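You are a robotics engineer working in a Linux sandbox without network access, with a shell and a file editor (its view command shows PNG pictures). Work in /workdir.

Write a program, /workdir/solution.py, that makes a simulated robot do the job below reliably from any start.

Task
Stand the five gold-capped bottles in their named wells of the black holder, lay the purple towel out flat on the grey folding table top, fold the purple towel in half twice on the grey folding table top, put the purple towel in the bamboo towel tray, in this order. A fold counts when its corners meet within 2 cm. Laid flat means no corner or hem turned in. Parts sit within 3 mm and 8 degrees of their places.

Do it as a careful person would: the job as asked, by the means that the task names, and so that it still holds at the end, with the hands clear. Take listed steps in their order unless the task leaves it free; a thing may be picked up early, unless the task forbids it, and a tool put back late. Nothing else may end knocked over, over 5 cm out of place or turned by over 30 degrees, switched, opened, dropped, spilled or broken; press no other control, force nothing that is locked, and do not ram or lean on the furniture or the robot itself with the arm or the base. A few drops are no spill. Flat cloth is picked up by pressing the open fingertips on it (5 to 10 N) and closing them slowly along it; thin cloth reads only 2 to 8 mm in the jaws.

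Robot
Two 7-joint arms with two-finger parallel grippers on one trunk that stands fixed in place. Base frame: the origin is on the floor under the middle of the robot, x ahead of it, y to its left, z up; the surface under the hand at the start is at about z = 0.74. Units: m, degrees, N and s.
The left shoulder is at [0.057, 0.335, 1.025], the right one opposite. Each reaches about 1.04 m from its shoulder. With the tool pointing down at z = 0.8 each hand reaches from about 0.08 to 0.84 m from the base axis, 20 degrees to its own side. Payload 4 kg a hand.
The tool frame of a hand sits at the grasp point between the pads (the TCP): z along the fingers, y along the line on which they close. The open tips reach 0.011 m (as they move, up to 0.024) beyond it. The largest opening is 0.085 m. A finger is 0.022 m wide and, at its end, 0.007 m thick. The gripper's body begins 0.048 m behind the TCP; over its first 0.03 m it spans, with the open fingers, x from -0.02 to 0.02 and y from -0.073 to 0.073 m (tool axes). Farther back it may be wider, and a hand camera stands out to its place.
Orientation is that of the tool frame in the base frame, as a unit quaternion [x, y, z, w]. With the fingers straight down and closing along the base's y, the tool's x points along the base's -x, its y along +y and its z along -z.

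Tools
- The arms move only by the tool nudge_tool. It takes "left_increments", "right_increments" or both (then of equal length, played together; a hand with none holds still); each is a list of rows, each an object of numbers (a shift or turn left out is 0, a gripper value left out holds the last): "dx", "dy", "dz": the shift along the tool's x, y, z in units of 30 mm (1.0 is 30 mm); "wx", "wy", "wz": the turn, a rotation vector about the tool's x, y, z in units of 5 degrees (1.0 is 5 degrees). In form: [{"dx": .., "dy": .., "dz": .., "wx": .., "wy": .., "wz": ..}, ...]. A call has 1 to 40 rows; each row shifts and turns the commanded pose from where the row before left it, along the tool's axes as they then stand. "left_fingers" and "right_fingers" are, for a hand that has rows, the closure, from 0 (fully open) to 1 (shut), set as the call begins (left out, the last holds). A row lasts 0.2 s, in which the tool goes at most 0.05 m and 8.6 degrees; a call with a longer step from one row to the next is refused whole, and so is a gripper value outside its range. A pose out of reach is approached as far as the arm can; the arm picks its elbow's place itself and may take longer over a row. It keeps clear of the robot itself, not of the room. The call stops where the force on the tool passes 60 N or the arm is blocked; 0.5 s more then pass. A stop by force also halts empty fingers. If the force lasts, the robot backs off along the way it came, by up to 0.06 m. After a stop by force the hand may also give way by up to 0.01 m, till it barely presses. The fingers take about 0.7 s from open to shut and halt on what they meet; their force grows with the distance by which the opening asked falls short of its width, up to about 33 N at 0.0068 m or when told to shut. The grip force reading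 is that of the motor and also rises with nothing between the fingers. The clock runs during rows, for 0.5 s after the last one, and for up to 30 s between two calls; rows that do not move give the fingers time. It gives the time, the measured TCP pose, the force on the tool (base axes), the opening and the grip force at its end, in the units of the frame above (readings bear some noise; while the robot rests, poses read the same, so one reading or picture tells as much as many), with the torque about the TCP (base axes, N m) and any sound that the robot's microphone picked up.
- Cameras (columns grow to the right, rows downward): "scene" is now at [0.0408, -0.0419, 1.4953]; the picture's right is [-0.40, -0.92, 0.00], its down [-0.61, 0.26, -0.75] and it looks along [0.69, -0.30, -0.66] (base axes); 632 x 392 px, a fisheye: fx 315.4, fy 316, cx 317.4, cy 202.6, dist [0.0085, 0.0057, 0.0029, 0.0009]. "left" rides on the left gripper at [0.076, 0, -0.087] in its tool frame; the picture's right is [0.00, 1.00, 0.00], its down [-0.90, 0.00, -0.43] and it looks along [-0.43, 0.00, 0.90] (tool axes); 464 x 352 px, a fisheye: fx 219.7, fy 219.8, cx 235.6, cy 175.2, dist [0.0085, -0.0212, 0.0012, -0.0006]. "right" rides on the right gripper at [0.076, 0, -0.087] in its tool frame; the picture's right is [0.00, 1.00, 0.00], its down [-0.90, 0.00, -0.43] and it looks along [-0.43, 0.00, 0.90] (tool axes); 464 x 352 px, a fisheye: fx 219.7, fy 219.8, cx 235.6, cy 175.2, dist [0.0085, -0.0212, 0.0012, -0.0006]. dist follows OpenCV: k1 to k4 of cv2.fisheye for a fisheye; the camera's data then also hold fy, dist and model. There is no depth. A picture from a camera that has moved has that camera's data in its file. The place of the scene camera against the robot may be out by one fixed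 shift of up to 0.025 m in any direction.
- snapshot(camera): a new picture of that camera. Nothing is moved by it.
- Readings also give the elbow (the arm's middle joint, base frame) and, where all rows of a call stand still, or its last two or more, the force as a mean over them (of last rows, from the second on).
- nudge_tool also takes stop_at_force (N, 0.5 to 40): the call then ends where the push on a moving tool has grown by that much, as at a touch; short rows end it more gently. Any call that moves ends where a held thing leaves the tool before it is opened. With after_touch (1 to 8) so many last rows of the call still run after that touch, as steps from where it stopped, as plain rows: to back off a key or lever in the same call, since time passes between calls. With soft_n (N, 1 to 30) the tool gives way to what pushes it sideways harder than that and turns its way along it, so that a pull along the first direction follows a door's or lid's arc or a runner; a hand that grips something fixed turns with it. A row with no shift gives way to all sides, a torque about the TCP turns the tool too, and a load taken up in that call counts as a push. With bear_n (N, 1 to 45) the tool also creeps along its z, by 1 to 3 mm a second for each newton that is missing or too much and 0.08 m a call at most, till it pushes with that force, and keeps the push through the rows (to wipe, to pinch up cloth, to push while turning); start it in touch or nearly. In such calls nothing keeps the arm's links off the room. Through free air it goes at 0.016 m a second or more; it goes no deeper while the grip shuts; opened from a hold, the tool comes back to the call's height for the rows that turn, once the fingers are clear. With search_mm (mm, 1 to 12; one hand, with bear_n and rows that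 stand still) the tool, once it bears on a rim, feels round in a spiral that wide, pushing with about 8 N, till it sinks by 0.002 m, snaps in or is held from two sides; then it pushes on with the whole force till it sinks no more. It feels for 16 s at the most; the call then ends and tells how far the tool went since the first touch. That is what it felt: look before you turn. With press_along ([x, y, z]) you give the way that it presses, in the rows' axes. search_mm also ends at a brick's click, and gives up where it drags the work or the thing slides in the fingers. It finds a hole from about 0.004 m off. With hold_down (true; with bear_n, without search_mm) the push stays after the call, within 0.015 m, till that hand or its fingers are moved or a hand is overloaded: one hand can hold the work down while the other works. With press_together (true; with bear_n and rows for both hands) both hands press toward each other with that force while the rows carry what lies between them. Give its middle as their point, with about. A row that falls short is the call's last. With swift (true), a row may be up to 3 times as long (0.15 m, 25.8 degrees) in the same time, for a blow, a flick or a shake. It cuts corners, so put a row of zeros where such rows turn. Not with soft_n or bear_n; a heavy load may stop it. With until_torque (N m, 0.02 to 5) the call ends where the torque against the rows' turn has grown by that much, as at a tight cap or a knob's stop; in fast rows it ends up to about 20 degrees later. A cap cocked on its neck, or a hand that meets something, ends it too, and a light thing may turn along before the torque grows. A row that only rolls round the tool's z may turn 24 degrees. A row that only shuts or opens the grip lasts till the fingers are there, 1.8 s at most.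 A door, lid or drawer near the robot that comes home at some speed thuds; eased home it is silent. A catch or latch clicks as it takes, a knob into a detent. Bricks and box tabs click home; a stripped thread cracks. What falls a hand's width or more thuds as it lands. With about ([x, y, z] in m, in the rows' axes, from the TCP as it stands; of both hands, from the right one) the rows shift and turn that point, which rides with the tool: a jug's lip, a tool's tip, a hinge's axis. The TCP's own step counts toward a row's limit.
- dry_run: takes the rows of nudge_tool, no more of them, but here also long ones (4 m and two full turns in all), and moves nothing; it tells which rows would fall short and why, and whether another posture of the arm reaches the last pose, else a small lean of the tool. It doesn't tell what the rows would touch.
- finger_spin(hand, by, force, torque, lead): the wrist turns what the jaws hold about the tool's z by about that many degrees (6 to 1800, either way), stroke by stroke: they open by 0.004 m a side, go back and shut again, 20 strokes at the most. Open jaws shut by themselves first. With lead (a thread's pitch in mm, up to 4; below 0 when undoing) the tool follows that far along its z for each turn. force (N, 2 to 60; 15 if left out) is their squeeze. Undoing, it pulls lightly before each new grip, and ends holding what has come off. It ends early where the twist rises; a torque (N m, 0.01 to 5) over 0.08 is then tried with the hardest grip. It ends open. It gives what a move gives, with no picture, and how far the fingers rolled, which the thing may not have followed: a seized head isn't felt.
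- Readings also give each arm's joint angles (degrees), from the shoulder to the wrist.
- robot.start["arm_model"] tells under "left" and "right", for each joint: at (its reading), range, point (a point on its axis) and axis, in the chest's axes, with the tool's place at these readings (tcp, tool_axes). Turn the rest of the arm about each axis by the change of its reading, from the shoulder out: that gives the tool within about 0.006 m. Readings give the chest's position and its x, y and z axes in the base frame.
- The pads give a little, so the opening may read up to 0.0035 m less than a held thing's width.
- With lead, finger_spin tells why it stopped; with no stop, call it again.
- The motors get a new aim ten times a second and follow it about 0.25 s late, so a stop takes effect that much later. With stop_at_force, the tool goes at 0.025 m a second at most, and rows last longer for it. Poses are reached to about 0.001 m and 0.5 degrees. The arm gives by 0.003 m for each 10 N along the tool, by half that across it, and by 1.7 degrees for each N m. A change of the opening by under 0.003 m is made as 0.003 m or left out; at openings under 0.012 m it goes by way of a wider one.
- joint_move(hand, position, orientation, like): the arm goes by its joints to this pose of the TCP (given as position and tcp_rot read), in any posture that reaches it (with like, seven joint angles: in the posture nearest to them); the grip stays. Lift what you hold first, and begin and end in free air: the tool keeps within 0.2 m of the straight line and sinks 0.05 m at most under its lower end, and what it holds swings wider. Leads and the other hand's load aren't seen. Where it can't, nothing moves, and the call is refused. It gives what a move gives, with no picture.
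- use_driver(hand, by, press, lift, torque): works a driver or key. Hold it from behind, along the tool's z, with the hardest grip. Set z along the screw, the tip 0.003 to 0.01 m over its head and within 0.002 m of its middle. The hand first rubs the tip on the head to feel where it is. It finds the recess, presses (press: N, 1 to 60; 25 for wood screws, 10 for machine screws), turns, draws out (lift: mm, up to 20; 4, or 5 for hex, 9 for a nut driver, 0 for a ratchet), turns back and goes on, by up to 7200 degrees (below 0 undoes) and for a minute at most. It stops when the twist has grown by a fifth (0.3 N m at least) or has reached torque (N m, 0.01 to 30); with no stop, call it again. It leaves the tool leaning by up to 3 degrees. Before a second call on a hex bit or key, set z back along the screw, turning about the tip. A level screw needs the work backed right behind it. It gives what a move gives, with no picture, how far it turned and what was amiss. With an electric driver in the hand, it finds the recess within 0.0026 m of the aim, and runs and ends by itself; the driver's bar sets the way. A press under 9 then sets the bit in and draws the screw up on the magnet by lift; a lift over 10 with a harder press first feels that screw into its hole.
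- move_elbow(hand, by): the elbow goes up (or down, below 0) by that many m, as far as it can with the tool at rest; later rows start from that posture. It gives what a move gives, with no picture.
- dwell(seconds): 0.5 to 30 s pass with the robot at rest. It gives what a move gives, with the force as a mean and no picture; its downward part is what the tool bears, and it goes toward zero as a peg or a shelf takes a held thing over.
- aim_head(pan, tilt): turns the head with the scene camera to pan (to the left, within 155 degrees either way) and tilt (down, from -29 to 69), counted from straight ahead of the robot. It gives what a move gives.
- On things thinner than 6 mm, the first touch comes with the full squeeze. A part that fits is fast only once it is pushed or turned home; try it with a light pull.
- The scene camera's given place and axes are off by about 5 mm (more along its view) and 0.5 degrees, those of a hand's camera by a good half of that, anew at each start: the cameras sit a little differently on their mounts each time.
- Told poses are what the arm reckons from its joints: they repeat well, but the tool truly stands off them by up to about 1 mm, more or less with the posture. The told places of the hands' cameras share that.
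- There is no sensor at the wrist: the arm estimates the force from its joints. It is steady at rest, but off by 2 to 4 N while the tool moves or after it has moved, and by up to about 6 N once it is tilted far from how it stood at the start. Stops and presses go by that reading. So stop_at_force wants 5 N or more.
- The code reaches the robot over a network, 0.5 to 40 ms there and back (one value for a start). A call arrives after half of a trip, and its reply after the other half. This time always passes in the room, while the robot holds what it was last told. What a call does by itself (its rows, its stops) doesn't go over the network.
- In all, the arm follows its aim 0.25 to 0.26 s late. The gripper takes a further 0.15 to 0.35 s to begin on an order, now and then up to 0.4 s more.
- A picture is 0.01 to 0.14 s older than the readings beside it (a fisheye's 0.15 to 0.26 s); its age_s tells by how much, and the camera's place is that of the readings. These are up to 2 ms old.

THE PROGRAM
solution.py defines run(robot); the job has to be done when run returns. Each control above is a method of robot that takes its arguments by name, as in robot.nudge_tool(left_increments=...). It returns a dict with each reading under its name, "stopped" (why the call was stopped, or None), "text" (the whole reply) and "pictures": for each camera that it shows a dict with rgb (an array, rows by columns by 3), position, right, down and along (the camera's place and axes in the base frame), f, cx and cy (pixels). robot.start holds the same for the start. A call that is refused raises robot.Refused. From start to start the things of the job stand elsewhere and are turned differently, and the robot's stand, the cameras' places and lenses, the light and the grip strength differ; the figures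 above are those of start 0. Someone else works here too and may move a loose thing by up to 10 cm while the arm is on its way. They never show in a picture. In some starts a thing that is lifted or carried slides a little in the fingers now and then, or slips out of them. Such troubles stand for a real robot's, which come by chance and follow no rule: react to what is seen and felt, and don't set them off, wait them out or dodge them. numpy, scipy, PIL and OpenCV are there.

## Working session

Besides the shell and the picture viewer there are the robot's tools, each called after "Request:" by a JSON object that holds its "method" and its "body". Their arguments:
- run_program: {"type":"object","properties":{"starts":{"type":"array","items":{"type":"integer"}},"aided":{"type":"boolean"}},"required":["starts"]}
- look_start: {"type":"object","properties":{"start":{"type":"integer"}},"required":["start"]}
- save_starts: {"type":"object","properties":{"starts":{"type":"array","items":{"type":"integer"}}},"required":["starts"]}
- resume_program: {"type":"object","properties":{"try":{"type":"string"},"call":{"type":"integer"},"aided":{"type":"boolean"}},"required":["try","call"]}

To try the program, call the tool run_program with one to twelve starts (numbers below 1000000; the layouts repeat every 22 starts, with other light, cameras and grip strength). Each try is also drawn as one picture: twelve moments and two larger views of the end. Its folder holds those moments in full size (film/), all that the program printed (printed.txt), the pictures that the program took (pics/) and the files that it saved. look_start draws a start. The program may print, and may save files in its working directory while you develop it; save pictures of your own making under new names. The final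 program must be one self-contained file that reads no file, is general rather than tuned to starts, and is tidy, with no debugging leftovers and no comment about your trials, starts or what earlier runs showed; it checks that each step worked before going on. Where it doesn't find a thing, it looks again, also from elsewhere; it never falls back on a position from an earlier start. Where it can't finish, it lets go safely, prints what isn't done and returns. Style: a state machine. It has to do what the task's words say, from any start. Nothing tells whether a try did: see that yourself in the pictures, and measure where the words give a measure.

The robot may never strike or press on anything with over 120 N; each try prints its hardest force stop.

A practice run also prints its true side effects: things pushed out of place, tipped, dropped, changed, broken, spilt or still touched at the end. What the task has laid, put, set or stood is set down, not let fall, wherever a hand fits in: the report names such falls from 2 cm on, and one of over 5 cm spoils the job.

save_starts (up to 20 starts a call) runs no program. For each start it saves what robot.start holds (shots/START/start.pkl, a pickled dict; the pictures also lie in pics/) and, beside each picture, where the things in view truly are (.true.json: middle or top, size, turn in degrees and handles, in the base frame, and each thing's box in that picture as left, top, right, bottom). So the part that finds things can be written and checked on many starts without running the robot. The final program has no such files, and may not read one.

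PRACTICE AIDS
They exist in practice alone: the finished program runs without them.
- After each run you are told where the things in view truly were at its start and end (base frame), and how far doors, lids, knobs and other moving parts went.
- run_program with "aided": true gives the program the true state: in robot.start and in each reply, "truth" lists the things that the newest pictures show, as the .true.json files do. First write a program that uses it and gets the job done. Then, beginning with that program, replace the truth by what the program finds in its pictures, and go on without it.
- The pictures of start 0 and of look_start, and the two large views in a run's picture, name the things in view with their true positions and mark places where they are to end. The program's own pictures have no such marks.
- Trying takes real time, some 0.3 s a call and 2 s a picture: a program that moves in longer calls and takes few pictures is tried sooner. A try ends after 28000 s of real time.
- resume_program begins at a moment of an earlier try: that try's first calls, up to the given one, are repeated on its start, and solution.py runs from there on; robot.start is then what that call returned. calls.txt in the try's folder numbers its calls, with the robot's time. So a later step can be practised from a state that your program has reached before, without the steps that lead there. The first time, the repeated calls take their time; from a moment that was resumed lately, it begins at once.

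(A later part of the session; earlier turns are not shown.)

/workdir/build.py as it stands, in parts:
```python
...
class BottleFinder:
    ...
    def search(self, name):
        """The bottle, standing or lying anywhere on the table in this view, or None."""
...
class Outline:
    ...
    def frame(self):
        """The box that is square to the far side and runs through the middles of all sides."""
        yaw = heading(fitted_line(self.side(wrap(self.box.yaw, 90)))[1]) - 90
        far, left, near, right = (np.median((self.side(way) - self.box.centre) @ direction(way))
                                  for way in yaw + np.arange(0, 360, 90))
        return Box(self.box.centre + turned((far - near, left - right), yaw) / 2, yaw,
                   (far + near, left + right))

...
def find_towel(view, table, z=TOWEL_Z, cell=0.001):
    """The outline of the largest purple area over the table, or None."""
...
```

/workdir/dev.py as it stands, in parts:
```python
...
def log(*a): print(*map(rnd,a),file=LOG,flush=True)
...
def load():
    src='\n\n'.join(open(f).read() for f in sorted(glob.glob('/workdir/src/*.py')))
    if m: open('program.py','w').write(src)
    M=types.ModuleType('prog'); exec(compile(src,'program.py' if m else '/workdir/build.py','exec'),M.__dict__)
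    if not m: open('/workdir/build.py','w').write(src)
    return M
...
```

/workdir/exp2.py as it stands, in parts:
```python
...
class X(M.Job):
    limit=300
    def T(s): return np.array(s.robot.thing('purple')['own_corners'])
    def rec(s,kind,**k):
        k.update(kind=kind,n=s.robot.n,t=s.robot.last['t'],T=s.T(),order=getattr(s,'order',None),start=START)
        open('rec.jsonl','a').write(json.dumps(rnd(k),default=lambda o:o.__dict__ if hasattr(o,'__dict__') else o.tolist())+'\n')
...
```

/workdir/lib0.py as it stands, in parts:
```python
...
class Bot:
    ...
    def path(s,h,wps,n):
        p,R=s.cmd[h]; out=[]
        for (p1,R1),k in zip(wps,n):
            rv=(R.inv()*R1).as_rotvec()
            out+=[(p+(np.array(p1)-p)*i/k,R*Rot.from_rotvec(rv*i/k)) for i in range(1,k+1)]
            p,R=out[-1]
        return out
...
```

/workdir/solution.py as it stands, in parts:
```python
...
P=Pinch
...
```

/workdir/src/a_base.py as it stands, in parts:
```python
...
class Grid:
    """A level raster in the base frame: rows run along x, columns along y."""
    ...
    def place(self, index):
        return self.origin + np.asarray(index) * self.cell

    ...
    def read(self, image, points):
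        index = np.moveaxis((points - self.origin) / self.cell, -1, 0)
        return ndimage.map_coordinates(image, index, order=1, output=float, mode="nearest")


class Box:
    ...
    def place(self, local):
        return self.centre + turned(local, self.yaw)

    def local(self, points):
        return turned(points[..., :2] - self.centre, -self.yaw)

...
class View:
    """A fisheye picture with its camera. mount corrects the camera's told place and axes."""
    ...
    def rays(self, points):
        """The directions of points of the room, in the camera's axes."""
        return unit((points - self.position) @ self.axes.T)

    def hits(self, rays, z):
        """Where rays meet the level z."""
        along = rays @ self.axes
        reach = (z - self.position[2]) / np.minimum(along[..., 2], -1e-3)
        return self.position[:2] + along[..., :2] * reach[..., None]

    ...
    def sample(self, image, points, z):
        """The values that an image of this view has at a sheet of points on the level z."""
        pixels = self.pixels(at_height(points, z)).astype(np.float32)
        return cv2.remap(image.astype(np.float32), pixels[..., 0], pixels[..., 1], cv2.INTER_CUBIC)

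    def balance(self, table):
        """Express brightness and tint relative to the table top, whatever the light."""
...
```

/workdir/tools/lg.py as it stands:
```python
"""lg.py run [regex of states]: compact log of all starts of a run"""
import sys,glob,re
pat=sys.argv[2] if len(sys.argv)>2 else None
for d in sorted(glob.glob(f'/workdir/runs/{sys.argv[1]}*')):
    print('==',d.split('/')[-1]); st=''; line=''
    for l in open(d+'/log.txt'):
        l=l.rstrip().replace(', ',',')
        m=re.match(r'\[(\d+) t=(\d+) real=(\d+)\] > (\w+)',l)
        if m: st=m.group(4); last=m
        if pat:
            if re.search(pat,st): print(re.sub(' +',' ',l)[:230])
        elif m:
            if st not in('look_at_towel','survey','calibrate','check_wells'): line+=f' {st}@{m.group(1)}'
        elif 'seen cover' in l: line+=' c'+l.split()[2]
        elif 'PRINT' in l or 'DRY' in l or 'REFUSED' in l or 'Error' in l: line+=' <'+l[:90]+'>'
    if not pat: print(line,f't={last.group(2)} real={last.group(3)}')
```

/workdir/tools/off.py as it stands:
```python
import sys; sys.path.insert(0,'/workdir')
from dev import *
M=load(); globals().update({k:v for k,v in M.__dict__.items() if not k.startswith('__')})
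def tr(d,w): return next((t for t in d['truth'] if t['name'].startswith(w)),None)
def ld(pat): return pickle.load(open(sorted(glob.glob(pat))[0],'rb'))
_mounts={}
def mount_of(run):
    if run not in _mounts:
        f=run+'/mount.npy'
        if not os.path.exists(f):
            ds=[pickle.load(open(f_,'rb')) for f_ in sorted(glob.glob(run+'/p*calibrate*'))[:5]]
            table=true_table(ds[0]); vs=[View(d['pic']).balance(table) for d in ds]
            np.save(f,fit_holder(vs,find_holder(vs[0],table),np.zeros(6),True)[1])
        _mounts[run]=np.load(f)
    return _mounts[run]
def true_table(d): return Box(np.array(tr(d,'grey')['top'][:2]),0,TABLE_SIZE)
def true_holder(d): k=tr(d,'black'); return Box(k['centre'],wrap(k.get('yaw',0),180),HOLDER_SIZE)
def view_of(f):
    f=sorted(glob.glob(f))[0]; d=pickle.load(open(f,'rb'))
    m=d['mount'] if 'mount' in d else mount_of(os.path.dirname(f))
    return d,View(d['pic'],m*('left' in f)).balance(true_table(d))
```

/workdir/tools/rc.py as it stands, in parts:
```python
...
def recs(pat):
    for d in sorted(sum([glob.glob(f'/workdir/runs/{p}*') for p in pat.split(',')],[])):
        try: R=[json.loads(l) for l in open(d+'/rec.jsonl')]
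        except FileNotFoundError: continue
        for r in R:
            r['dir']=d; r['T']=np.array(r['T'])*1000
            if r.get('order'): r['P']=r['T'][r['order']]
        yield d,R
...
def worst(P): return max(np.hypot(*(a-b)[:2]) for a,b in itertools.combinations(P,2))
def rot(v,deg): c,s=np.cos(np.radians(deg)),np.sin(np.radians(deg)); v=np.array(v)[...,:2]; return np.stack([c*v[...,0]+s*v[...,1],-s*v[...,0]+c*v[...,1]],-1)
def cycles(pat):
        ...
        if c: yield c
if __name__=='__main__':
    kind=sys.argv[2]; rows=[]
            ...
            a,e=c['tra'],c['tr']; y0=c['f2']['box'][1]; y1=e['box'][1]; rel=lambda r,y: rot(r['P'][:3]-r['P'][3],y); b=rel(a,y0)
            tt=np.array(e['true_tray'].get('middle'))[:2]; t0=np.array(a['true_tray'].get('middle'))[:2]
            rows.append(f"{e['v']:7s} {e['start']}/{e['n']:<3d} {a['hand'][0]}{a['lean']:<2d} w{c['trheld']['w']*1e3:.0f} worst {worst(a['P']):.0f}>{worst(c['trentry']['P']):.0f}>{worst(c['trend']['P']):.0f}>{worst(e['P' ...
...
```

```bash
cd /workdir && python tools/lg.py 029 | cut -c1-700; ls runs/029_start285; tail -5 runs/029_start285/log.txt | cut -c1-300; grep -v '^recover' runs/029_start283/log.txt | head -50 | cut -c1-330
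```

```text
== 029_start243
 find_work_spot@13 <PRINT look_at_towel: a pose was out of reach> recover@16 c0.282 spread@23 c0.99 spread@41 c1.002 fold_once@58 check_first_fold@70 c0.509 fold_twice@73 check_second_fold@85 c0.268 stow@88 check_tray@104 c0.245 unfold@107 shake_out@107 c0.652 spread@124 c1.004 spread@142 c0.999 fold_once@159 check_first_fold@171 c0.499 fold_twice@174 check_second_fold@186 c0.275 stow@189 check_tray@205 c0.252 unfold@208 finish@208 <PRINT Not done: bottles in their wells; first fold; second fold; towel in the tray> t=501 real=1589
== 029_start264
 find_work_spot@13 c0.308 spread@18 <[36] DRY {'left hand would fall short': 'row 3 (row 3: the arm would meet the other arm; s> c0.877 spread@37 c0.994 fold_once@54 check_first_fold@66 c0.516 fold_twice@69 check_second_fold@81 c0.27 stow@84 check_tray@100 c0.258 unfold@103 shake_out@103 c0.69 spread@120 c1.004 fold_once@137 check_first_fold@149 c0.511 fold_twice@152 check_second_fold@164 c0.284 stow@167 check_tray@183 c0.267 unfold@186 shake_out@186 <PRINT unfold: the fingers caught no cloth> recover@193 c0.275 shake_out@199 <PRINT shake_out: no corner of the towel is within reach> recover@199 c0.275 finish@201 <PRINT Not done: bottles in their wells; first fold; second fold; towel in the t
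== 029_start266
 find_work_spot@13 c0.305 spread@18 c0.994 fold_once@35 check_first_fold@47 c0.507 fold_twice@50 check_second_fold@62 c0.279 stow@65 check_tray@81 c0.259 unfold@84 shake_out@84 <PRINT unfold: the fingers caught no cloth> recover@91 c0.269 shake_out@97 <PRINT shake_out: no corner of the towel is within reach> recover@97 c0.267 shake_out@101 <PRINT shake_out: no corner of the towel is within reach> recover@101 c0.267 shake_out@105 <PRINT shake_out: no corner of the towel is within reach> recover@105 c0.267 shake_out@109 <PRINT shake_out: no corner of the towel is within reach> recover@109 c0.267 shake_out@113 <PRINT shake_out: no corner of the towel is within reach> recover@113 c0.267 shake_ou
== 029_start267
 find_work_spot@13 c0.336 spread@18 c1.008 spread@36 c1.012 fold_once@53 check_first_fold@65 c0.516 fold_twice@68 check_second_fold@80 c0.27 stow@83 check_tray@99 c0.26 unfold@102 shake_out@102 c0.764 spread@119 c0.792 spread@137 c1.007 fold_once@154 check_first_fold@166 c0.531 unfold@169 spread@169 <PRINT spread: the fingers caught no cloth> recover@177 c0.536 spread@187 c0.536 finish@201 <PRINT Not done: bottles in their wells; first fold; second fold; towel in the tray> t=488 real=1580
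== 029_start268
 find_work_spot@13 c0.296 spread@18 c0.897 spread@36 c1.004 fold_once@53 check_first_fold@65 c0.504 fold_twice@68 check_second_fold@80 c0.278 stow@83 check_tray@99 c0.266 unfold@102 shake_out@102 c0.405 spread@119 c1.004 spread@137 c1.003 fold_once@154 check_first_fold@166 c0.508 fold_twice@169 check_second_fold@181 c0.275 stow@184 check_tray@200 c0.248 unfold@203 finish@203 <PRINT Not done: bottles in their wells; first fold; second fold; towel in the tray> t=512 real=1705
== 029_start270
 find_work_spot@13 c0.288 spread@18 <[36] DRY {'left hand would fall short': 'row 3 (row 3: the arm would meet the other arm; s> c0.654 spread@37 c0.906 spread@55 c1.005 spread@73 c1.013 fold_once@90 check_first_fold@102 c0.504 fold_twice@105 check_second_fold@117 c0.265 stow@120 check_tray@136 c0.249 unfold@139 shake_out@139 c0.654 spread@156 c0.676 spread@176 c1.01 fold_once@193 check_first_fold@205 c0.51 fold_twice@208 check_second_fold@220 c0.282 stow@223 check_tray@239 c0.267 unfold@242 finish@242 <PRINT Not done: bottles in their wells; first fold; second fold; towel in the tray> t=590 real=1915
== 029_start272
 find_work_spot@13 c0.313 shake_out@17 c0.319 spread@36 c0.566 spread@56 c0.975 spread@74 c1.01 fold_once@91 check_first_fold@103 c0.5 fold_twice@106 check_second_fold@118 c0.269 stow@121 check_tray@137 c0.25 unfold@140 shake_out@140 c0.483 spread@157 c1.008 fold_once@174 check_first_fold@186 c0.511 fold_twice@189 check_second_fold@201 c0.27 stow@204 check_tray@220 c0.256 unfold@223 finish@223 <PRINT Not done: bottles in their wells; first fold; second fold; towel in the tray> t=552 real=1736
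== 029_start275
 find_work_spot@13 c0.277 spread@18 c0.994 fold_once@35 check_first_fold@47 c0.505 fold_twice@50 check_second_fold@62 c0.265 stow@65 check_tray@80 c0.252 unfold@82 shake_out@82 <PRINT unfold: the fingers caught no cloth> recover@89 c0.257 shake_out@95 <PRINT shake_out: no corner of the towel is within reach> recover@95 c0.257 shake_out@99 <PRINT shake_out: no corner of the towel is within reach> recover@99 c0.257 shake_out@103 <PRINT shake_out: no corner of the towel is within reach> recover@103 c0.257 shake_out@107 <PRINT shake_out: no corner of the towel is within reach> recover@107 c0.257 shake_out@111 <PRINT shake_out: no corner of the towel is within reach> recover@111 c0.256 shake_out@
== 029_start277
 find_work_spot@13 c0.315 spread@18 c1.003 fold_once@35 check_first_fold@47 c0.462 unfold@50 spread@50 <PRINT spread: the fingers caught no cloth> recover@58 c0.468 spread@68 c0.532 spread@86 c1.007 fold_once@103 check_first_fold@115 c0.51 fold_twice@118 check_second_fold@130 c0.281 stow@133 check_tray@149 c0.262 unfold@152 shake_out@152 c0.41 spread@171 c0.498 spread@189 c0.498 finish@203 <PRINT Not done: bottles in their wells; first fold; second fold; towel in the tray> t=504 real=1642
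== 029_start280
 find_work_spot@13 c0.275 spread@18 c0.845 spread@36 c1.01 fold_once@53 check_first_fold@65 c0.51 fold_twice@68 check_second_fold@80 c0.262 stow@83 check_tray@99 c0.25 unfold@102 shake_out@102 c0.675 spread@119 c0.997 fold_once@136 check_first_fold@148 c0.512 fold_twice@151 check_second_fold@163 c0.28 stow@166 check_tray@182 c0.271 unfold@185 shake_out@185 c0.271 finish@198 <PRINT Not done: bottles in their wells; first fold; second fold; towel in the tray> t=510 real=1613
== 029_start283
 find_work_spot@13 c0.301 spread@18 <PRINT spread: the fingers caught no cloth> recover@26 <PRINT recover: a pose was out of reach> recover@29 <PRINT recover: a pose was out of reach> recover@32 <PRINT recover: a pose was out of reach> recover@35 <PRINT recover: a pose was out of reach> recover@38 <PRINT recover: a pose was out of reach> recover@41 <PRINT recover: a pose was out of reach> recover@44 <PRINT recover: a pose was out of reach> recover@47 <PRINT recover: a pose was out of reach> recover@50 <PRINT recover: a pose was out of reach> recover@53 <PRINT recover: a pose was out of reach> recover@56 <PRINT recover: a pose was out of reach> recover@59 <PRINT recover: a pose was out of rea
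== 029_start285
 find_work_spot@13 c0.293 spread@18 <[36] DRY {'left hand would fall short': 'row 3 (row 3: the arm would meet the other arm; s> c0.686 spread@37 <[55] DRY {'right hand would fall short': 'row 3 (row 3: the arm would meet the other arm; > c0.684 spread@56 <[74] DRY {'right hand would fall short': 'row 3 (row 3: the arm would meet the other arm; > c0.738 spread@75 c0.949 spread@93 c1.004 spread@112 c1.0 fold_once@129 check_first_fold@141 c0.494 fold_twice@144 check_second_fold@156 c0.274 stow@159 check_tray@175 c0.251 unfold@178 shake_out@178 t=454 real=1511
log.txt
p003_survey_scene.pkl
p005_calibrate_left.pkl
p007_calibrate_left.pkl
p009_calibrate_left.pkl
p011_calibrate_left.pkl
p013_calibrate_left.pkl
p015_find_work_spot_scene.pkl
p017_look_at_towel_left.pkl
p035_look_at_towel_left.pkl
p054_look_at_towel_left.pkl
p073_look_at_towel_left.pkl
p092_look_at_towel_left.pkl
p111_look_at_towel_left.pkl
p129_look_at_towel_left.pkl
p139_fold_once_scene.pkl
p144_check_first_fold_left.pkl
p159_check_second_fold_left.pkl
p172_stow_scene.pkl
p178_check_tray_left.pkl
pics
printed.txt
program.py
rec.jsonl
solution.py
      [183] r [-1,316,15] y-118 l[0,0] w40.7 F[1,-3,4] [[19,308,14],[29,297,15],[24,299,8],[28,308,6]]
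      [184] r [-3,317,17] y-118 l[0,0] w20.4 F[-1,-1,7] [[10,313,14],[20,301,17],[15,305,9],[21,314,7]]
      [185] r [-8,320,17] y-118 l[1,0] w20.0 F[3,-2,8] [[4,316,14],[14,304,17],[10,308,9],[15,316,7]]
      [186] r [-11,321,18] y-117 l[0,0] w6.9 F[0,-1,7] [[-7,322,15],[6,308,21],[7,309,15],[13,315,9]]
      [187] r [-12,319,26] y-117 l[0,0] w6.4 F[0,-1,0] [[-8,321,23],[5,304,19],[18,299,13],[23,307,12]]
[0 t=0 real=0] > survey 
[3 t=8 real=19] > calibrate 
[13 t=24 real=48] > check_wells 
[13 t=24 real=48] > find_work_spot 
   spot [0.5305, -0.2595] 0.265 table [0.618, -0.222]
[15 t=30 real=58] > look_at_towel 
[18]     towel [[347, 244, 5], [261, 166, 2], [306, 80, 3], [100, 180, 3]] top 0.798 open 0.3
    seen cover 0.301 box [224, 173] [178, 154] -18.1 corners [[[97, 181], 0.9], [[308, 101], 10.8], [[312, 133], 3.4], [[345, 240], 5.5], [[167, 256], 3.6]]
[18 t=34 real=66] > spread 
      [19] l [118,176,51] y91 l[4,-9] w52.6 F[-2,0,0] r [310,78,51] y159 l[21,-12] w52.6 F[1,0,-1] [[347,244,5],[261,166,2],[306,80,3],[100,180,3]]
      [20] l [117,174,9] y91 l[4,-9] w52.6 F[-1,-1,0] r [309,79,11] y159 l[21,-12] w52.6 F[0,-1,-1] [[347,244,5],[261,166,2],[306,80,3],[100,180,3]]
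      [21] l [119,172,-1] y91 l[4,-9] w52.9 F[-2,2,6] r [315,77,3] y159 l[21,-12] w52.9 F[-1,0,6] [[347,244,5],[261,166,2],[306,80,3],[100,179,6]]
      [22] l [129,171,-1] y91 l[4,-9] w52.9 F[-5,0,7] r [312,69,3] y159 l[22,-12] w52.9 F[2,2,5] [[347,244,5],[261,166,2],[308,78,3],[112,175,6]]
      [23] l [132,170,2] y91 l[5,-9] w25.9 F[-1,-2,7] r [313,70,5] y159 l[22,-11] w26.3 F[1,3,7] [[347,244,5],[261,166,2],[300,67,3],[122,175,6]]
      [24] l [142,170,1] y91 l[4,-9] w26.6 F[-6,1,7] r [309,59,5] y159 l[22,-11] w26.3 F[1,3,6] [[347,244,5],[261,166,2],[298,64,3],[132,175,6]]
      [25] l [147,171,2] y90 l[5,-10] w3.6 F[0,0,8] r [308,57,4] y159 l[22,-12] w0.0 F[-1,3,6] [[347,244,5],[261,166,2],[294,63,3],[146,176,8]]
      [26] l [143,172,5] y90 l[4,-9] w3.6 F[-2,0,-2] r [306,53,8] y159 l[21,-12] w0.0 F[-1,0,-1] [[347,244,5],[261,166,2],[294,61,6],[143,177,10]]
PRINT spread: the fingers caught no cloth
[26 t=53 real=125] > recover 
[29] STOP None ['left hand out of reach, approached as far as the arm can: row 3 (row 3: the arm would meet the other arm; short by 0.016 m and 0.0 degrees)']
PRINT recover: a pose was out of reach
[29 t=56 real=139] > recover 
[32] STOP None ['left hand out of reach, approached as far as the arm can: row 1 (row 1: the arm would meet the other arm; short by 0.017 m and 1.0 degrees)']
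PRINT recover: a pose was out of reach
[32 t=59 real=148] > recover 
[35] STOP None ['left hand out of reach, approached as far as the arm can: row 1 (row 1: the arm would meet the other arm; short by 0.017 m and 1.0 degrees)']
PRINT recover: a pose was out of reach
[35 t=61 real=157] > recover 
[38] STOP None ['left hand out of reach, approached as far as the arm can: row 1 (row 1: the arm would meet the other arm; short by 0.017 m and 1.0 degrees)']
PRINT recover: a pose was out of reach
[38 t=64 real=164] > recover 
[41] STOP None ['left hand out of reach, approached as far as the arm can: row 1 (row 1: the arm would meet the other arm; short by 0.017 m and 1.0 degrees)']
PRINT recover: a pose was out of reach
[41 t=66 real=173] > recover 
[44] STOP None ['left hand out of reach, approached as far as the arm can: row 1 (row 1: the arm would meet the other arm; short by 0.017 m and 1.0 degrees)']
PRINT recover: a pose was out of reach
[44 t=68 real=180] > recover 
[47] STOP None ['left hand out of reach, approached as far as the arm can: row 1 (row 1: the arm would meet the other arm; short by 0.017 m and 1.0 degrees)']
PRINT recover: a pose was out of reach
[47 t=71 real=188] > recover 
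[50] STOP None ['left hand out of reach, approached as far as the arm can: row 1 (row 1: the arm would meet the other arm; short by 0.017 m and 1.0 degrees)']
PRINT recover: a pose was out of reach
[50 t=73 real=194] > recover 
[53] STOP None ['left hand out of reach, approached as far as the arm can: row 1 (row 1: the arm would meet the other arm; short by 0.017 m and 1.0 degrees)']
PRINT recover: a pose was out of reach
[53 t=76 real=201] > recover 
[56] STOP None ['left hand out of reach, approached as far as the arm can: row 1 (row 1: the arm would meet the other arm; short by 0.017 m and 1.0 degrees)']
PRINT recover: a pose was out of reach
[56 t=78 real=210] > recover 
[59] STOP None ['left hand out of reach, approached as far as the arm can: row 1 (row 1: the arm would meet the other arm; short by 0.017 m and 1.0 degrees)']
```

```bash
cd /workdir
python - <<'E'
import json
for l in open('/workdir/runs/029_start243/rec.jsonl'):
    r=json.loads(l)
    if r['kind']=='tr': print(r['true_tray']); break
E
sed -i "s/\.get('middle'))/.get('position') or __import__('builtins').next(v for k,v in X.items() if k.startswith('mid')))/" /dev/null
python - <<'E'
p='/workdir/tools/rc.py'; s=open(p).read()
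s=s.replace("tt=np.array(e['true_tray'].get('middle'))[:2]; t0=np.array(a['true_tray'].get('middle'))[:2]","mid=lambda t: np.array(next(v for v in t.values() if isinstance(v,list) and len(v)==3))[:2]; tt=mid(e['true_tray']); t0=mid(a['true_tray'])")
open(p,'w').write(s)
E
python tools/rc.py 029 tr
python - <<'E'
import sys; sys.path.insert(0,'/workdir/tools')
from rc import *
import re
for d,R in recs('029'):
    L=open(d+'/log.txt').read()
    for r in R:
        if r['kind']=='una':
            n=r['n']; ls=[l for l in L.split('\n') if re.match(r'\s+\[(\d+)\]',l) and n<int(re.match(r'\s+\[(\d+)\]',l).group(1))<n+14]
            w=[(re.findall(r'w([\d.]+)',l),[c[2] for c in eval(l[l.index('[['):])]) for l in ls]
            print(r['start'],n,r['v'],r['folds'],max(w,key=lambda x:max(x[1])), min(w,key=lambda x:float(x[0][0]))[0])
E
cat > tools/ort.py <<'E'
"""ort.py out half res cols z pkls: level views round the towel, contrast stretched, true corners marked"""
from off import *
out,half,res,cols,z=sys.argv[1],float(sys.argv[2]),float(sys.argv[3]),int(sys.argv[4]),float(sys.argv[5]); ims=[]
for f in sys.argv[6:]:
    d=pickle.load(open(f,'rb')); v=View(d['pic'],d.get('mount',np.zeros(6))); t=tr(d,'purple'); T=np.array(t['own_corners'])
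    c=np.array(next(x for x in t.values() if isinstance(x,list) and len(x)==3))[:2]
    g=Grid(c,2*half,res); im=np.clip(v.sample(v.image,g.points,z),0,255)[::-1,::-1,::-1].astype(np.uint8).copy()
    for p in T:
        q=(v.hits(v.rays(p),z)-g.origin)/res; cv2.circle(im,(int(g.shape[1]-1-q[1]),int(g.shape[0]-1-q[0])),2,(0,255,0),-1)
    cv2.putText(im,f.split('start')[-1][:8],(3,14),0,0.45,(0,0,200),1); ims.append(im)
while len(ims)%cols: ims.append(ims[0]*0)
cv2.imwrite(out,np.vstack([np.hstack(ims[k:k+cols]) for k in range(0,len(ims),cols)]))
E
python tools/ort.py v/a.png .125 .001 6 .758 runs/029_start*/p*check_tray_left.pkl; ls runs/029_start*/p*check_tray_left.pkl | wc -l
```

```text
{'name': 'bamboo towel tray', 'centre': [0.38, 0.12, 0.751], 'size': [0.235, 0.235, 0.022], 'yaw': -90.0, 'tilt': 0, 'foot_top_z': [0.74, 0.762]}
base    243/107 r0  w12 worst 38>37>19>19 before [[-23,-30],[-3,-32],[-1,-11]] change [[5,24],[1,21],[-3,16]]    z [20,12,9,4]   off [-1,-4] yaw -2 size [158,169]>[157,156] tray [0,0]
base    268/102 r0  w15 worst 29>28>26>26 before [[-8,-20],[-5,-28],[-2,-2]]  change [[3,8],[0,3],[2,1]]        z [25,8,10,3]   off [-5,0] yaw -4 size [160,173]>[159,168] tray [0,0]
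base    277/152 r15 w14 worst 27>28>17>18 before [[-4,-22],[-11,-25],[-5,-7]] change [[7,16],[1,12],[2,11]]     z [20,4,9,4]    off [1,-9] yaw 3 size [166,167]>[165,158] tray [0,0]
high    267/102 r0  w20 worst 16>16>14>16 before [[-5,-5],[-3,-11],[-9,-13]]  change [[6,9],[1,4],[0,5]]        z [21,14,8,6]   off [0,-2] yaw -1 size [162,168]>[162,161] tray [0,0]
high    272/223 r0  w16 worst 16>14>20>20 before [[-4,6],[-9,-9],[-11,-8]]    change [[5,8],[3,8],[1,5]]        z [21,18,8,3]   off [-3,-5] yaw 0 size [162,167]>[163,159] tray [0,0]
high    275/82  l18 w13 worst 21>20>18>18 before [[-6,-6],[-7,-20],[-2,-10]]  change [[7,12],[0,9],[1,7]]       z [22,13,11,5]  off [2,-12] yaw 6 size [160,166]>[161,156] tray [0,0]
high    285/178 r0  w14 worst 17>16>15>14 before [[-14,-3],[0,-13],[-3,-10]]  change [[6,2],[1,1],[0,0]]        z [22,10,6,4]   off [4,0] yaw 4 size [158,173]>[157,160] tray [0,0]
nosteer 243/208 r0  w13 worst 17>15>28>27 before [[-1,-4],[-5,-16],[-8,-7]]   change [[-1,31],[-2,30],[-3,26]]  z [28,17,9,3]   off [-2,-13] yaw -4 size [163,168]>[163,156] tray [0,0]
nosteer 264/103 r0  w14 worst 24>25>21>21 before [[-23,-8],[-15,-16],[-15,-15]] change [[3,3],[4,3],[0,0]]        z [26,16,11,3]  off [1,-2] yaw 5 size [157,171]>[159,162] tray [0,0]
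nosteer 268/203 r0  w14 worst 14>10>25>24 before [[-9,-5],[-3,-14],[-9,-7]]   change [[6,29],[1,28],[0,23]]     z [27,15,8,3]   off [-2,-7] yaw 2 size [161,172]>[160,156] tray [0,0]
nosteer 270/139 r6  w14 worst 21>19>21>19 before [[-16,-2],[2,-11],[-3,-7]]   change [[2,7],[0,6],[0,4]]        z [26,13,8,3]   off [2,-6] yaw -1 size [160,167]>[157,159] tray [0,0]
nosteer 280/102 r12 w16 worst 14>14>12>14 before [[-13,-3],[-5,-14],[-5,-9]]  change [[6,10],[1,7],[1,8]]       z [22,17,11,4]  off [3,-9] yaw 4 size [156,167]>[156,159] tray [0,0]
small   264/186 r0  w9 worst 36>36>27>27 before [[-8,-33],[-1,-36],[-10,-9]] change [[3,17],[-1,9],[-1,3]]     z [21,9,8,3]    off [-2,-6] yaw 5 size [161,176]>[160,168] tray [0,0]
small   266/84  r3  w14 worst 32>32>25>26 before [[-2,-25],[-1,-32],[0,-8]]   change [[4,11],[0,9],[-1,11]]     z [21,8,9,4]    off [-2,-2] yaw 0 size [162,173]>[159,163] tray [0,0]
small   270/242 r12 w10 worst 31>33>20>21 before [[-2,-29],[-7,-30],[-6,-9]]  change [[3,16],[-2,11],[0,5]]     z [21,3,8,5]    off [0,-1] yaw 3 size [163,172]>[162,164] tray [0,0]
small   272/140 r0  w14 worst 17>18>17>17 before [[-10,-7],[4,-17],[1,-3]]    change [[7,19],[2,14],[1,3]]      z [21,17,10,5]  off [2,-6] yaw 4 size [161,167]>[158,159] tray [0,0]
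small   280/185 r18 w10 worst 34>29>25>26 before [[-28,-20],[2,-26],[0,-3]]   change [[8,16],[0,8],[2,1]]       z [24,9,9,3]    off [4,-8] yaw 0 size [168,168]>[169,160] tray [0,0]
243 107 n30 2 (['4.0'], [189, 33, 194, 464]) ['4.0']
264 103 n40 2 (['4.0'], [214, 467, 207, 55]) ['4.0']
264 186 n22 2 (['85.3'], [13, 14, 26, 8]) ['0.0']
266 84 n22 2 (['85.1'], [26, 9, 14, 13]) ['0.0']
267 102 n30b 2 (['4.1'], [210, 48, 194, 457]) ['4.1']
267 169 n40b 1 (['19.7', '20.1'], [10, 2, 7, 3]) ['4.1', '3.1']
268 102 n40b 2 (['4.7'], [218, 56, 198, 466]) ['4.7']
270 139 n30 2 (['2.5'], [200, 44, 189, 486]) ['2.5']
272 140 n40 2 (['3.9'], [46, 204, 467, 191]) ['3.9']
275 82 n22 2 (['85.1'], [27, 10, 16, 18]) ['0.0']
277 50 n30b 1 (['30.0', '29.6'], [3, 14, 30, 17]) ['4.1', '0.0']
277 152 n40b 2 (['4.4'], [457, 195, 184, 450]) ['4.4']
280 102 n40b 2 (['4.3'], [221, 53, 190, 458]) ['4.3']
280 185 n30 2 (['6.0'], [192, 184, 479, 460]) ['6.0']
285 178 n40 2 (['85.3'], [27, 15, 11, 9]) ['6.4']
17sed: couldn't edit /dev/null: not a regular file
```

View /workdir/v/a.png

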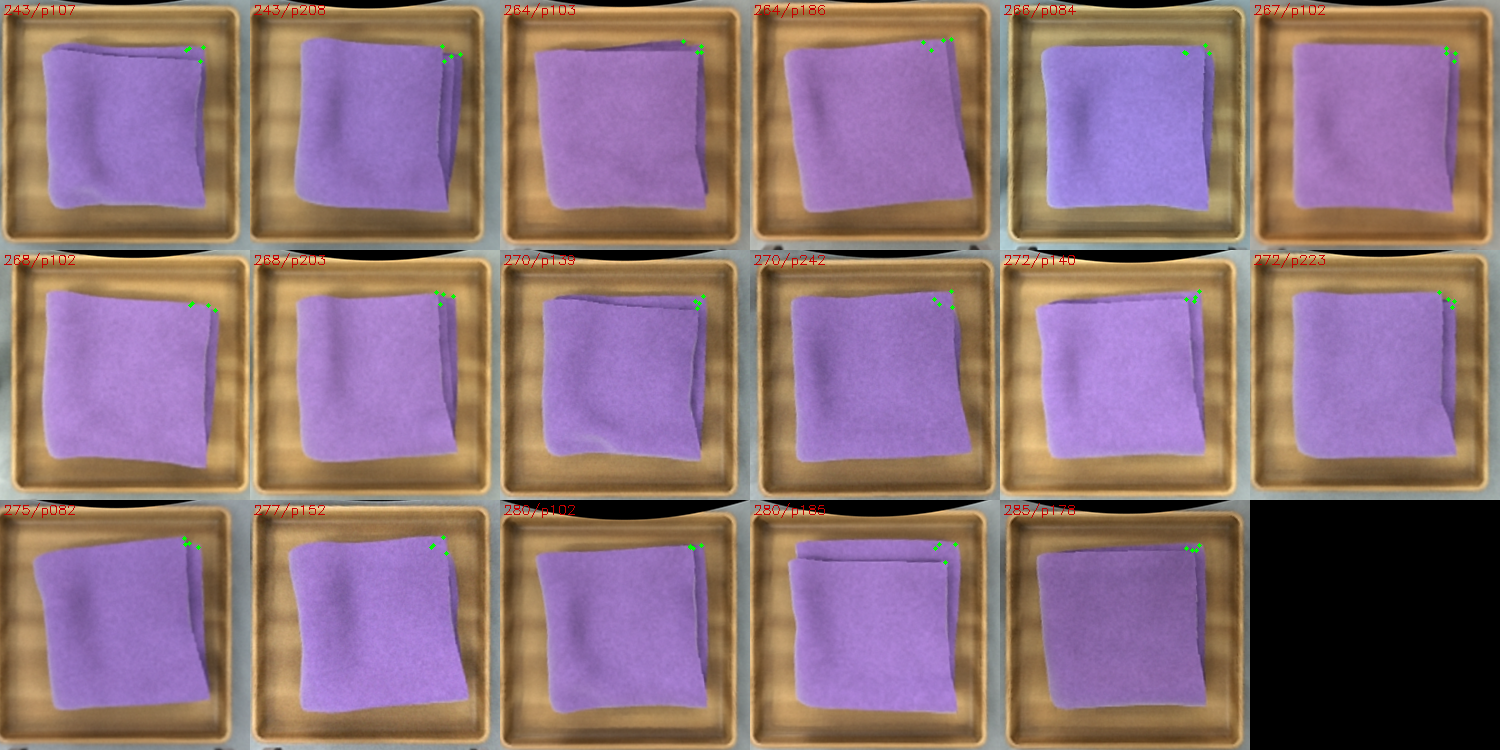

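```bash
cd /workdir && cat > tools/t7.py <<'E'
from off import *
import glob,itertools,json,re
from rc import cycles,f,worst,rot
from scipy import ndimage
def analyse(fn,z,table):
    d=pickle.load(open(fn,'rb')); v=View(d['pic'],d.get('mount',np.zeros(6))).balance(table); o=find_towel(v,table,z); b=o.frame()
    loc=b.local(o.ring)
    def extent(axis,side):   # length along axis, in the strip 8..35 mm in from one end of the other axis
        t=b.size[1-axis]/2-side*loc[:,1-axis]; m=(t>.008)&(t<.03); p=loc[m,axis]; return p.max()-p.min()
    g=Grid((0,0),b.size+.05,.001); P=b.place(g.points); B=v.sample(v.brightness,P,z)
    mask=np.zeros(g.shape,np.uint8); cv2.fillPoly(mask,[np.round((loc-g.origin)/.001).astype(np.int32)[:,::-1]],1)
    depth=ndimage.distance_transform_edt(mask)
    gx=ndimage.gaussian_filter(B,(1.2,4),order=(1,0)); gy=ndimage.gaussian_filter(B,(4,1.2),order=(0,1)); E=np.hypot(gx,gy)*(depth>4)
    return b,extent,E,depth,B,g
if __name__=='__main__':
    kind=sys.argv[2]; ims=[]
    st,z={'f1':('check_first_fold',.748),'f2':('check_second_fold',.753),'tr':('check_tray',.758)}[kind]
    for c in cycles(sys.argv[1]):
        if kind not in c: continue
        r=c[kind]; fn=sorted(x for x in glob.glob(r['dir']+f'/p*_{st}_left.pkl') if int(re.search(r'/p(\d+)_',x).group(1))<=r['n'])[-1]
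        d=pickle.load(open(fn,'rb')); b,ext,E,depth,B,g=analyse(fn,z,true_table(d)); P=r['P']
        deep=[float(np.percentile(depth[E>t],97)) if (E>t).sum()>25 else 0 for t in(.012,.018)]
        if kind=='f1': print(r['start'],r['n'],'B-A',f(rot(P[1]-P[0],b.yaw)),'C-D',f(rot(P[2]-P[3],b.yaw)),'| left,right',f(np.array([ext(0,1),ext(0,-1)])*1e3),'far,near',f(np.array([ext(1,1),ext(1,-1)])*1e3),'deep',f(deep))
        else:
            Q=rot(P,b.yaw); print(r['start'],r['n'],'worst',round(worst(P)),'spread',f(np.ptp(Q,axis=0)),f(Q[:3]-Q[3]),'| right,left',f(np.array([ext(0,-1),ext(0,1)])*1e3),'far,near',f(np.array([ext(1,1),ext(1,-1)])*1e3),'deep',f(deep))
        im=np.zeros((220,380 if kind=='f1' else 230),np.uint8); e=np.clip(E/.03*255,0,255)+30*(depth>0); e=e[::-1,::-1][:220,:im.shape[1]]; im[:e.shape[0],:e.shape[1]]=np.clip(e,0,255)
        cv2.putText(im,f"{r['start']}/{r['n']}",(3,12),0,.4,255,1); ims.append(im)
    cols=4 if kind=='f1' else 6
    while len(ims)%cols: ims.append(ims[0]*0)
    cv2.imwrite(f'/workdir/v/{kind}.png',np.vstack([np.hstack(ims[k:k+cols]) for k in range(0,len(ims),cols)]))
E
cd tools; for k in f1 f2 tr; do python t7.py 029 $k; echo; done; grep -n -A3 '\[16\] STOP' ../runs/029_start243/log.txt | cut -c1-300; sed -n 14,22p ../runs/029_start243/calls.txt; cd ..; python -c "
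import cv2,numpy as np
a=[cv2.imread(f'v/{k}.png') for k in('f1','f2','tr')]; w=max(i.shape[1] for i in a)
cv2.imwrite('v/a.png',np.vstack([np.pad(i,((0,0),(0,w-i.shape[1]),(0,0))) for i in a[:2]]))"
```

```text
243 73 B-A [16,-16] C-D [-4,-9] | left,right [159,156] far,near [330,327] deep [25,13]
243 174 B-A [-12,-8] C-D [-8,-7] | left,right [155,156] far,near [323,324] deep [44,41]
264 69 B-A [4,-15] C-D [-18,-10] | left,right [152,158] far,near [333,332] deep [20,16]
264 152 B-A [9,-17] C-D [-12,-8] | left,right [161,157] far,near [328,327] deep [14,14]
266 50 B-A [0,-11] C-D [-2,-7] | left,right [160,157] far,near [322,323] deep [40,9]
267 68 B-A [3,-13] C-D [-8,-13] | left,right [160,156] far,near [333,328] deep [10,10]
267 169 B-A [64,-36] C-D [26,-28] | left,right [181,163] far,near [308,329] deep [25,26]
268 68 B-A [3,-4] C-D [-8,0] | left,right [160,154] far,near [331,323] deep [52,39]
268 169 B-A [7,-14] C-D [-8,-6] | left,right [160,156] far,near [329,328] deep [12,10]
270 105 B-A [13,-10] C-D [-3,-7] | left,right [156,157] far,near [325,326] deep [63,30]
270 208 B-A [-9,-19] C-D [-7,-9] | left,right [158,157] far,near [328,327] deep [50,15]
272 106 B-A [10,-8] C-D [1,-2] | left,right [156,158] far,near [323,329] deep [36,30]
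272 189 B-A [-2,-10] C-D [-11,-7] | left,right [157,158] far,near [328,328] deep [11,10]
275 50 B-A [-5,-13] C-D [-5,-8] | left,right [159,156] far,near [327,323] deep [17,12]
277 50 B-A [35,-53] C-D [-47,-18] | left,right [161,142] far,near [314,328] deep [69,69]
277 118 B-A [-8,-14] C-D [-6,-7] | left,right [158,157] far,near [327,327] deep [44,14]
280 68 B-A [13,-11] C-D [-9,-4] | left,right [161,157] far,near [328,328] deep [57,9]
280 151 B-A [34,-13] C-D [0,-3] | left,right [171,155] far,near [321,330] deep [19,10]
285 144 B-A [7,-16] C-D [-3,-11] | left,right [150,156] far,near [332,325] deep [62,60]

243 88 worst 38 spread [23,32] [[-23,-30],[-3,-32],[-1,-11]] | right,left [159,167] far,near [172,174] deep [28,13]
243 189 worst 17 spread [8,16] [[-1,-4],[-5,-16],[-8,-7]] | right,left [165,169] far,near [173,170] deep [18,9]
264 84 worst 24 spread [23,16] [[-23,-8],[-15,-16],[-15,-15]] | right,left [161,161] far,near [174,176] deep [26,10]
264 167 worst 36 spread [10,36] [[-8,-33],[-1,-36],[-10,-9]] | right,left [157,171] far,near [175,188] deep [39,0]
266 65 worst 32 spread [2,32] [[-2,-25],[-1,-32],[0,-8]] | right,left [161,170] far,near [175,173] deep [41,8]
267 83 worst 16 spread [9,13] [[-5,-5],[-3,-11],[-9,-13]] | right,left [162,166] far,near [170,168] deep [9,9]
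268 83 worst 29 spread [8,28] [[-8,-20],[-5,-28],[-2,-2]] | right,left [163,169] far,near [175,174] deep [69,5]
268 184 worst 14 spread [9,14] [[-9,-5],[-3,-14],[-9,-7]] | right,left [161,167] far,near [174,176] deep [23,13]
270 120 worst 21 spread [18,11] [[-16,-2],[2,-11],[-3,-7]] | right,left [161,162] far,near [169,165] deep [44,26]
270 223 worst 31 spread [7,30] [[-2,-29],[-7,-30],[-6,-9]] | right,left [162,172] far,near [174,177] deep [65,0]
272 121 worst 17 spread [14,17] [[-10,-7],[4,-17],[1,-3]] | right,left [163,168] far,near [166,169] deep [48,11]
272 204 worst 16 spread [11,15] [[-4,6],[-9,-9],[-11,-8]] | right,left [163,163] far,near [170,171] deep [12,11]
275 65 worst 21 spread [8,20] [[-6,-6],[-8,-20],[-2,-10]] | right,left [164,162] far,near [174,158] deep [28,17]
277 133 worst 27 spread [11,25] [[-4,-22],[-11,-25],[-5,-7]] | right,left [164,174] far,near [171,175] deep [53,40]
280 83 worst 14 spread [13,14] [[-13,-3],[-5,-14],[-5,-9]] | right,left [161,165] far,near [172,162] deep [31,14]
280 166 worst 34 spread [30,26] [[-28,-20],[2,-26],[0,-3]] | right,left [174,167] far,near [170,166] deep [28,27]
285 159 worst 17 spread [14,13] [[-14,-3],[0,-13],[-3,-10]] | right,left [160,160] far,near [174,183] deep [39,8]

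243 107 worst 19 spread [18,16] [[-18,-7],[-2,-11],[-4,5]] | right,left [160,164] far,near [162,155] deep [51,46]
243 208 worst 27 spread [10,27] [[-2,27],[-7,14],[-10,18]] | right,left [164,166] far,near [160,152] deep [43,40]
264 103 worst 21 spread [20,15] [[-20,-5],[-11,-13],[-15,-15]] | right,left [168,158] far,near [167,158] deep [13,12]
264 186 worst 27 spread [11,27] [[-5,-16],[-1,-27],[-11,-6]] | right,left [160,163] far,near [170,167] deep [35,33]
266 84 worst 26 spread [3,26] [[2,-14],[-1,-23],[-1,3]] | right,left [163,160] far,near [170,160] deep [45,41]
267 102 worst 16 spread [10,12] [[1,4],[-2,-7],[-9,-8]] | right,left [164,162] far,near [164,157] deep [38,13]
268 102 worst 26 spread [5,25] [[-5,-12],[-5,-25],[0,-1]] | right,left [162,166] far,near [171,164] deep [18,12]
268 203 worst 24 spread [9,24] [[-3,24],[-2,14],[-9,15]] | right,left [160,164] far,near [156,152] deep [48,32]
270 139 worst 19 spread [16,10] [[-14,5],[2,-5],[-3,-3]] | right,left [162,159] far,near [162,156] deep [36,15]
270 242 worst 21 spread [10,19] [[1,-13],[-9,-19],[-6,-4]] | right,left [163,164] far,near [164,172] deep [46,33]
272 140 worst 17 spread [9,15] [[-3,12],[6,-2],[2,0]] | right,left [162,157] far,near [164,156] deep [37,35]
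272 223 worst 20 spread [11,17] [[1,14],[-6,-1],[-10,-3]] | right,left [163,165] far,near [160,158] deep [20,16]
275 82 worst 18 spread [8,16] [[1,6],[-7,-10],[-1,-3]] | right,left [164,159] far,near [166,156] deep [51,18]
277 152 worst 18 spread [12,17] [[3,-6],[-10,-13],[-4,3]] | right,left [165,170] far,near [162,165] deep [59,58]
280 102 worst 14 spread [7,13] [[-7,6],[-3,-7],[-4,-1]] | right,left [162,159] far,near [166,157] deep [45,36]
280 185 worst 26 spread [22,18] [[-20,-4],[2,-18],[2,-2]] | right,left [171,166] far,near [169,158] deep [38,24]
285 178 worst 14 spread [8,12] [[-8,0],[0,-12],[-4,-10]] | right,left [162,156] far,near [167,154] deep [31,11]

7:[16] STOP None ['left hand out of reach, approached as far as the arm can: row 10 (row 10: joint 1 at its end (1 is at the shoulder); short by 0.022 m and 2.0 degrees)']
8-PRINT look_at_towel: a pose was out of reach
9-[16 t=34 real=65] > recover 
10-[19] STOP None ['left hand out of reach, approached as far as the arm can: row 1 (row 1: joint 1 at its end (1 is at the shoulder); short by 0.0 m and 7.0 degrees)']
14 30.4 s nudge_tool
15 30.4 s snapshot
16 34.1 s nudge_tool
17 35.0 s nudge_tool
18 36.4 s nudge_tool
19 37.1 s nudge_tool
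20 44.4 s joint_move
21 46.9 s nudge_tool
22 46.9 s snapshot
```

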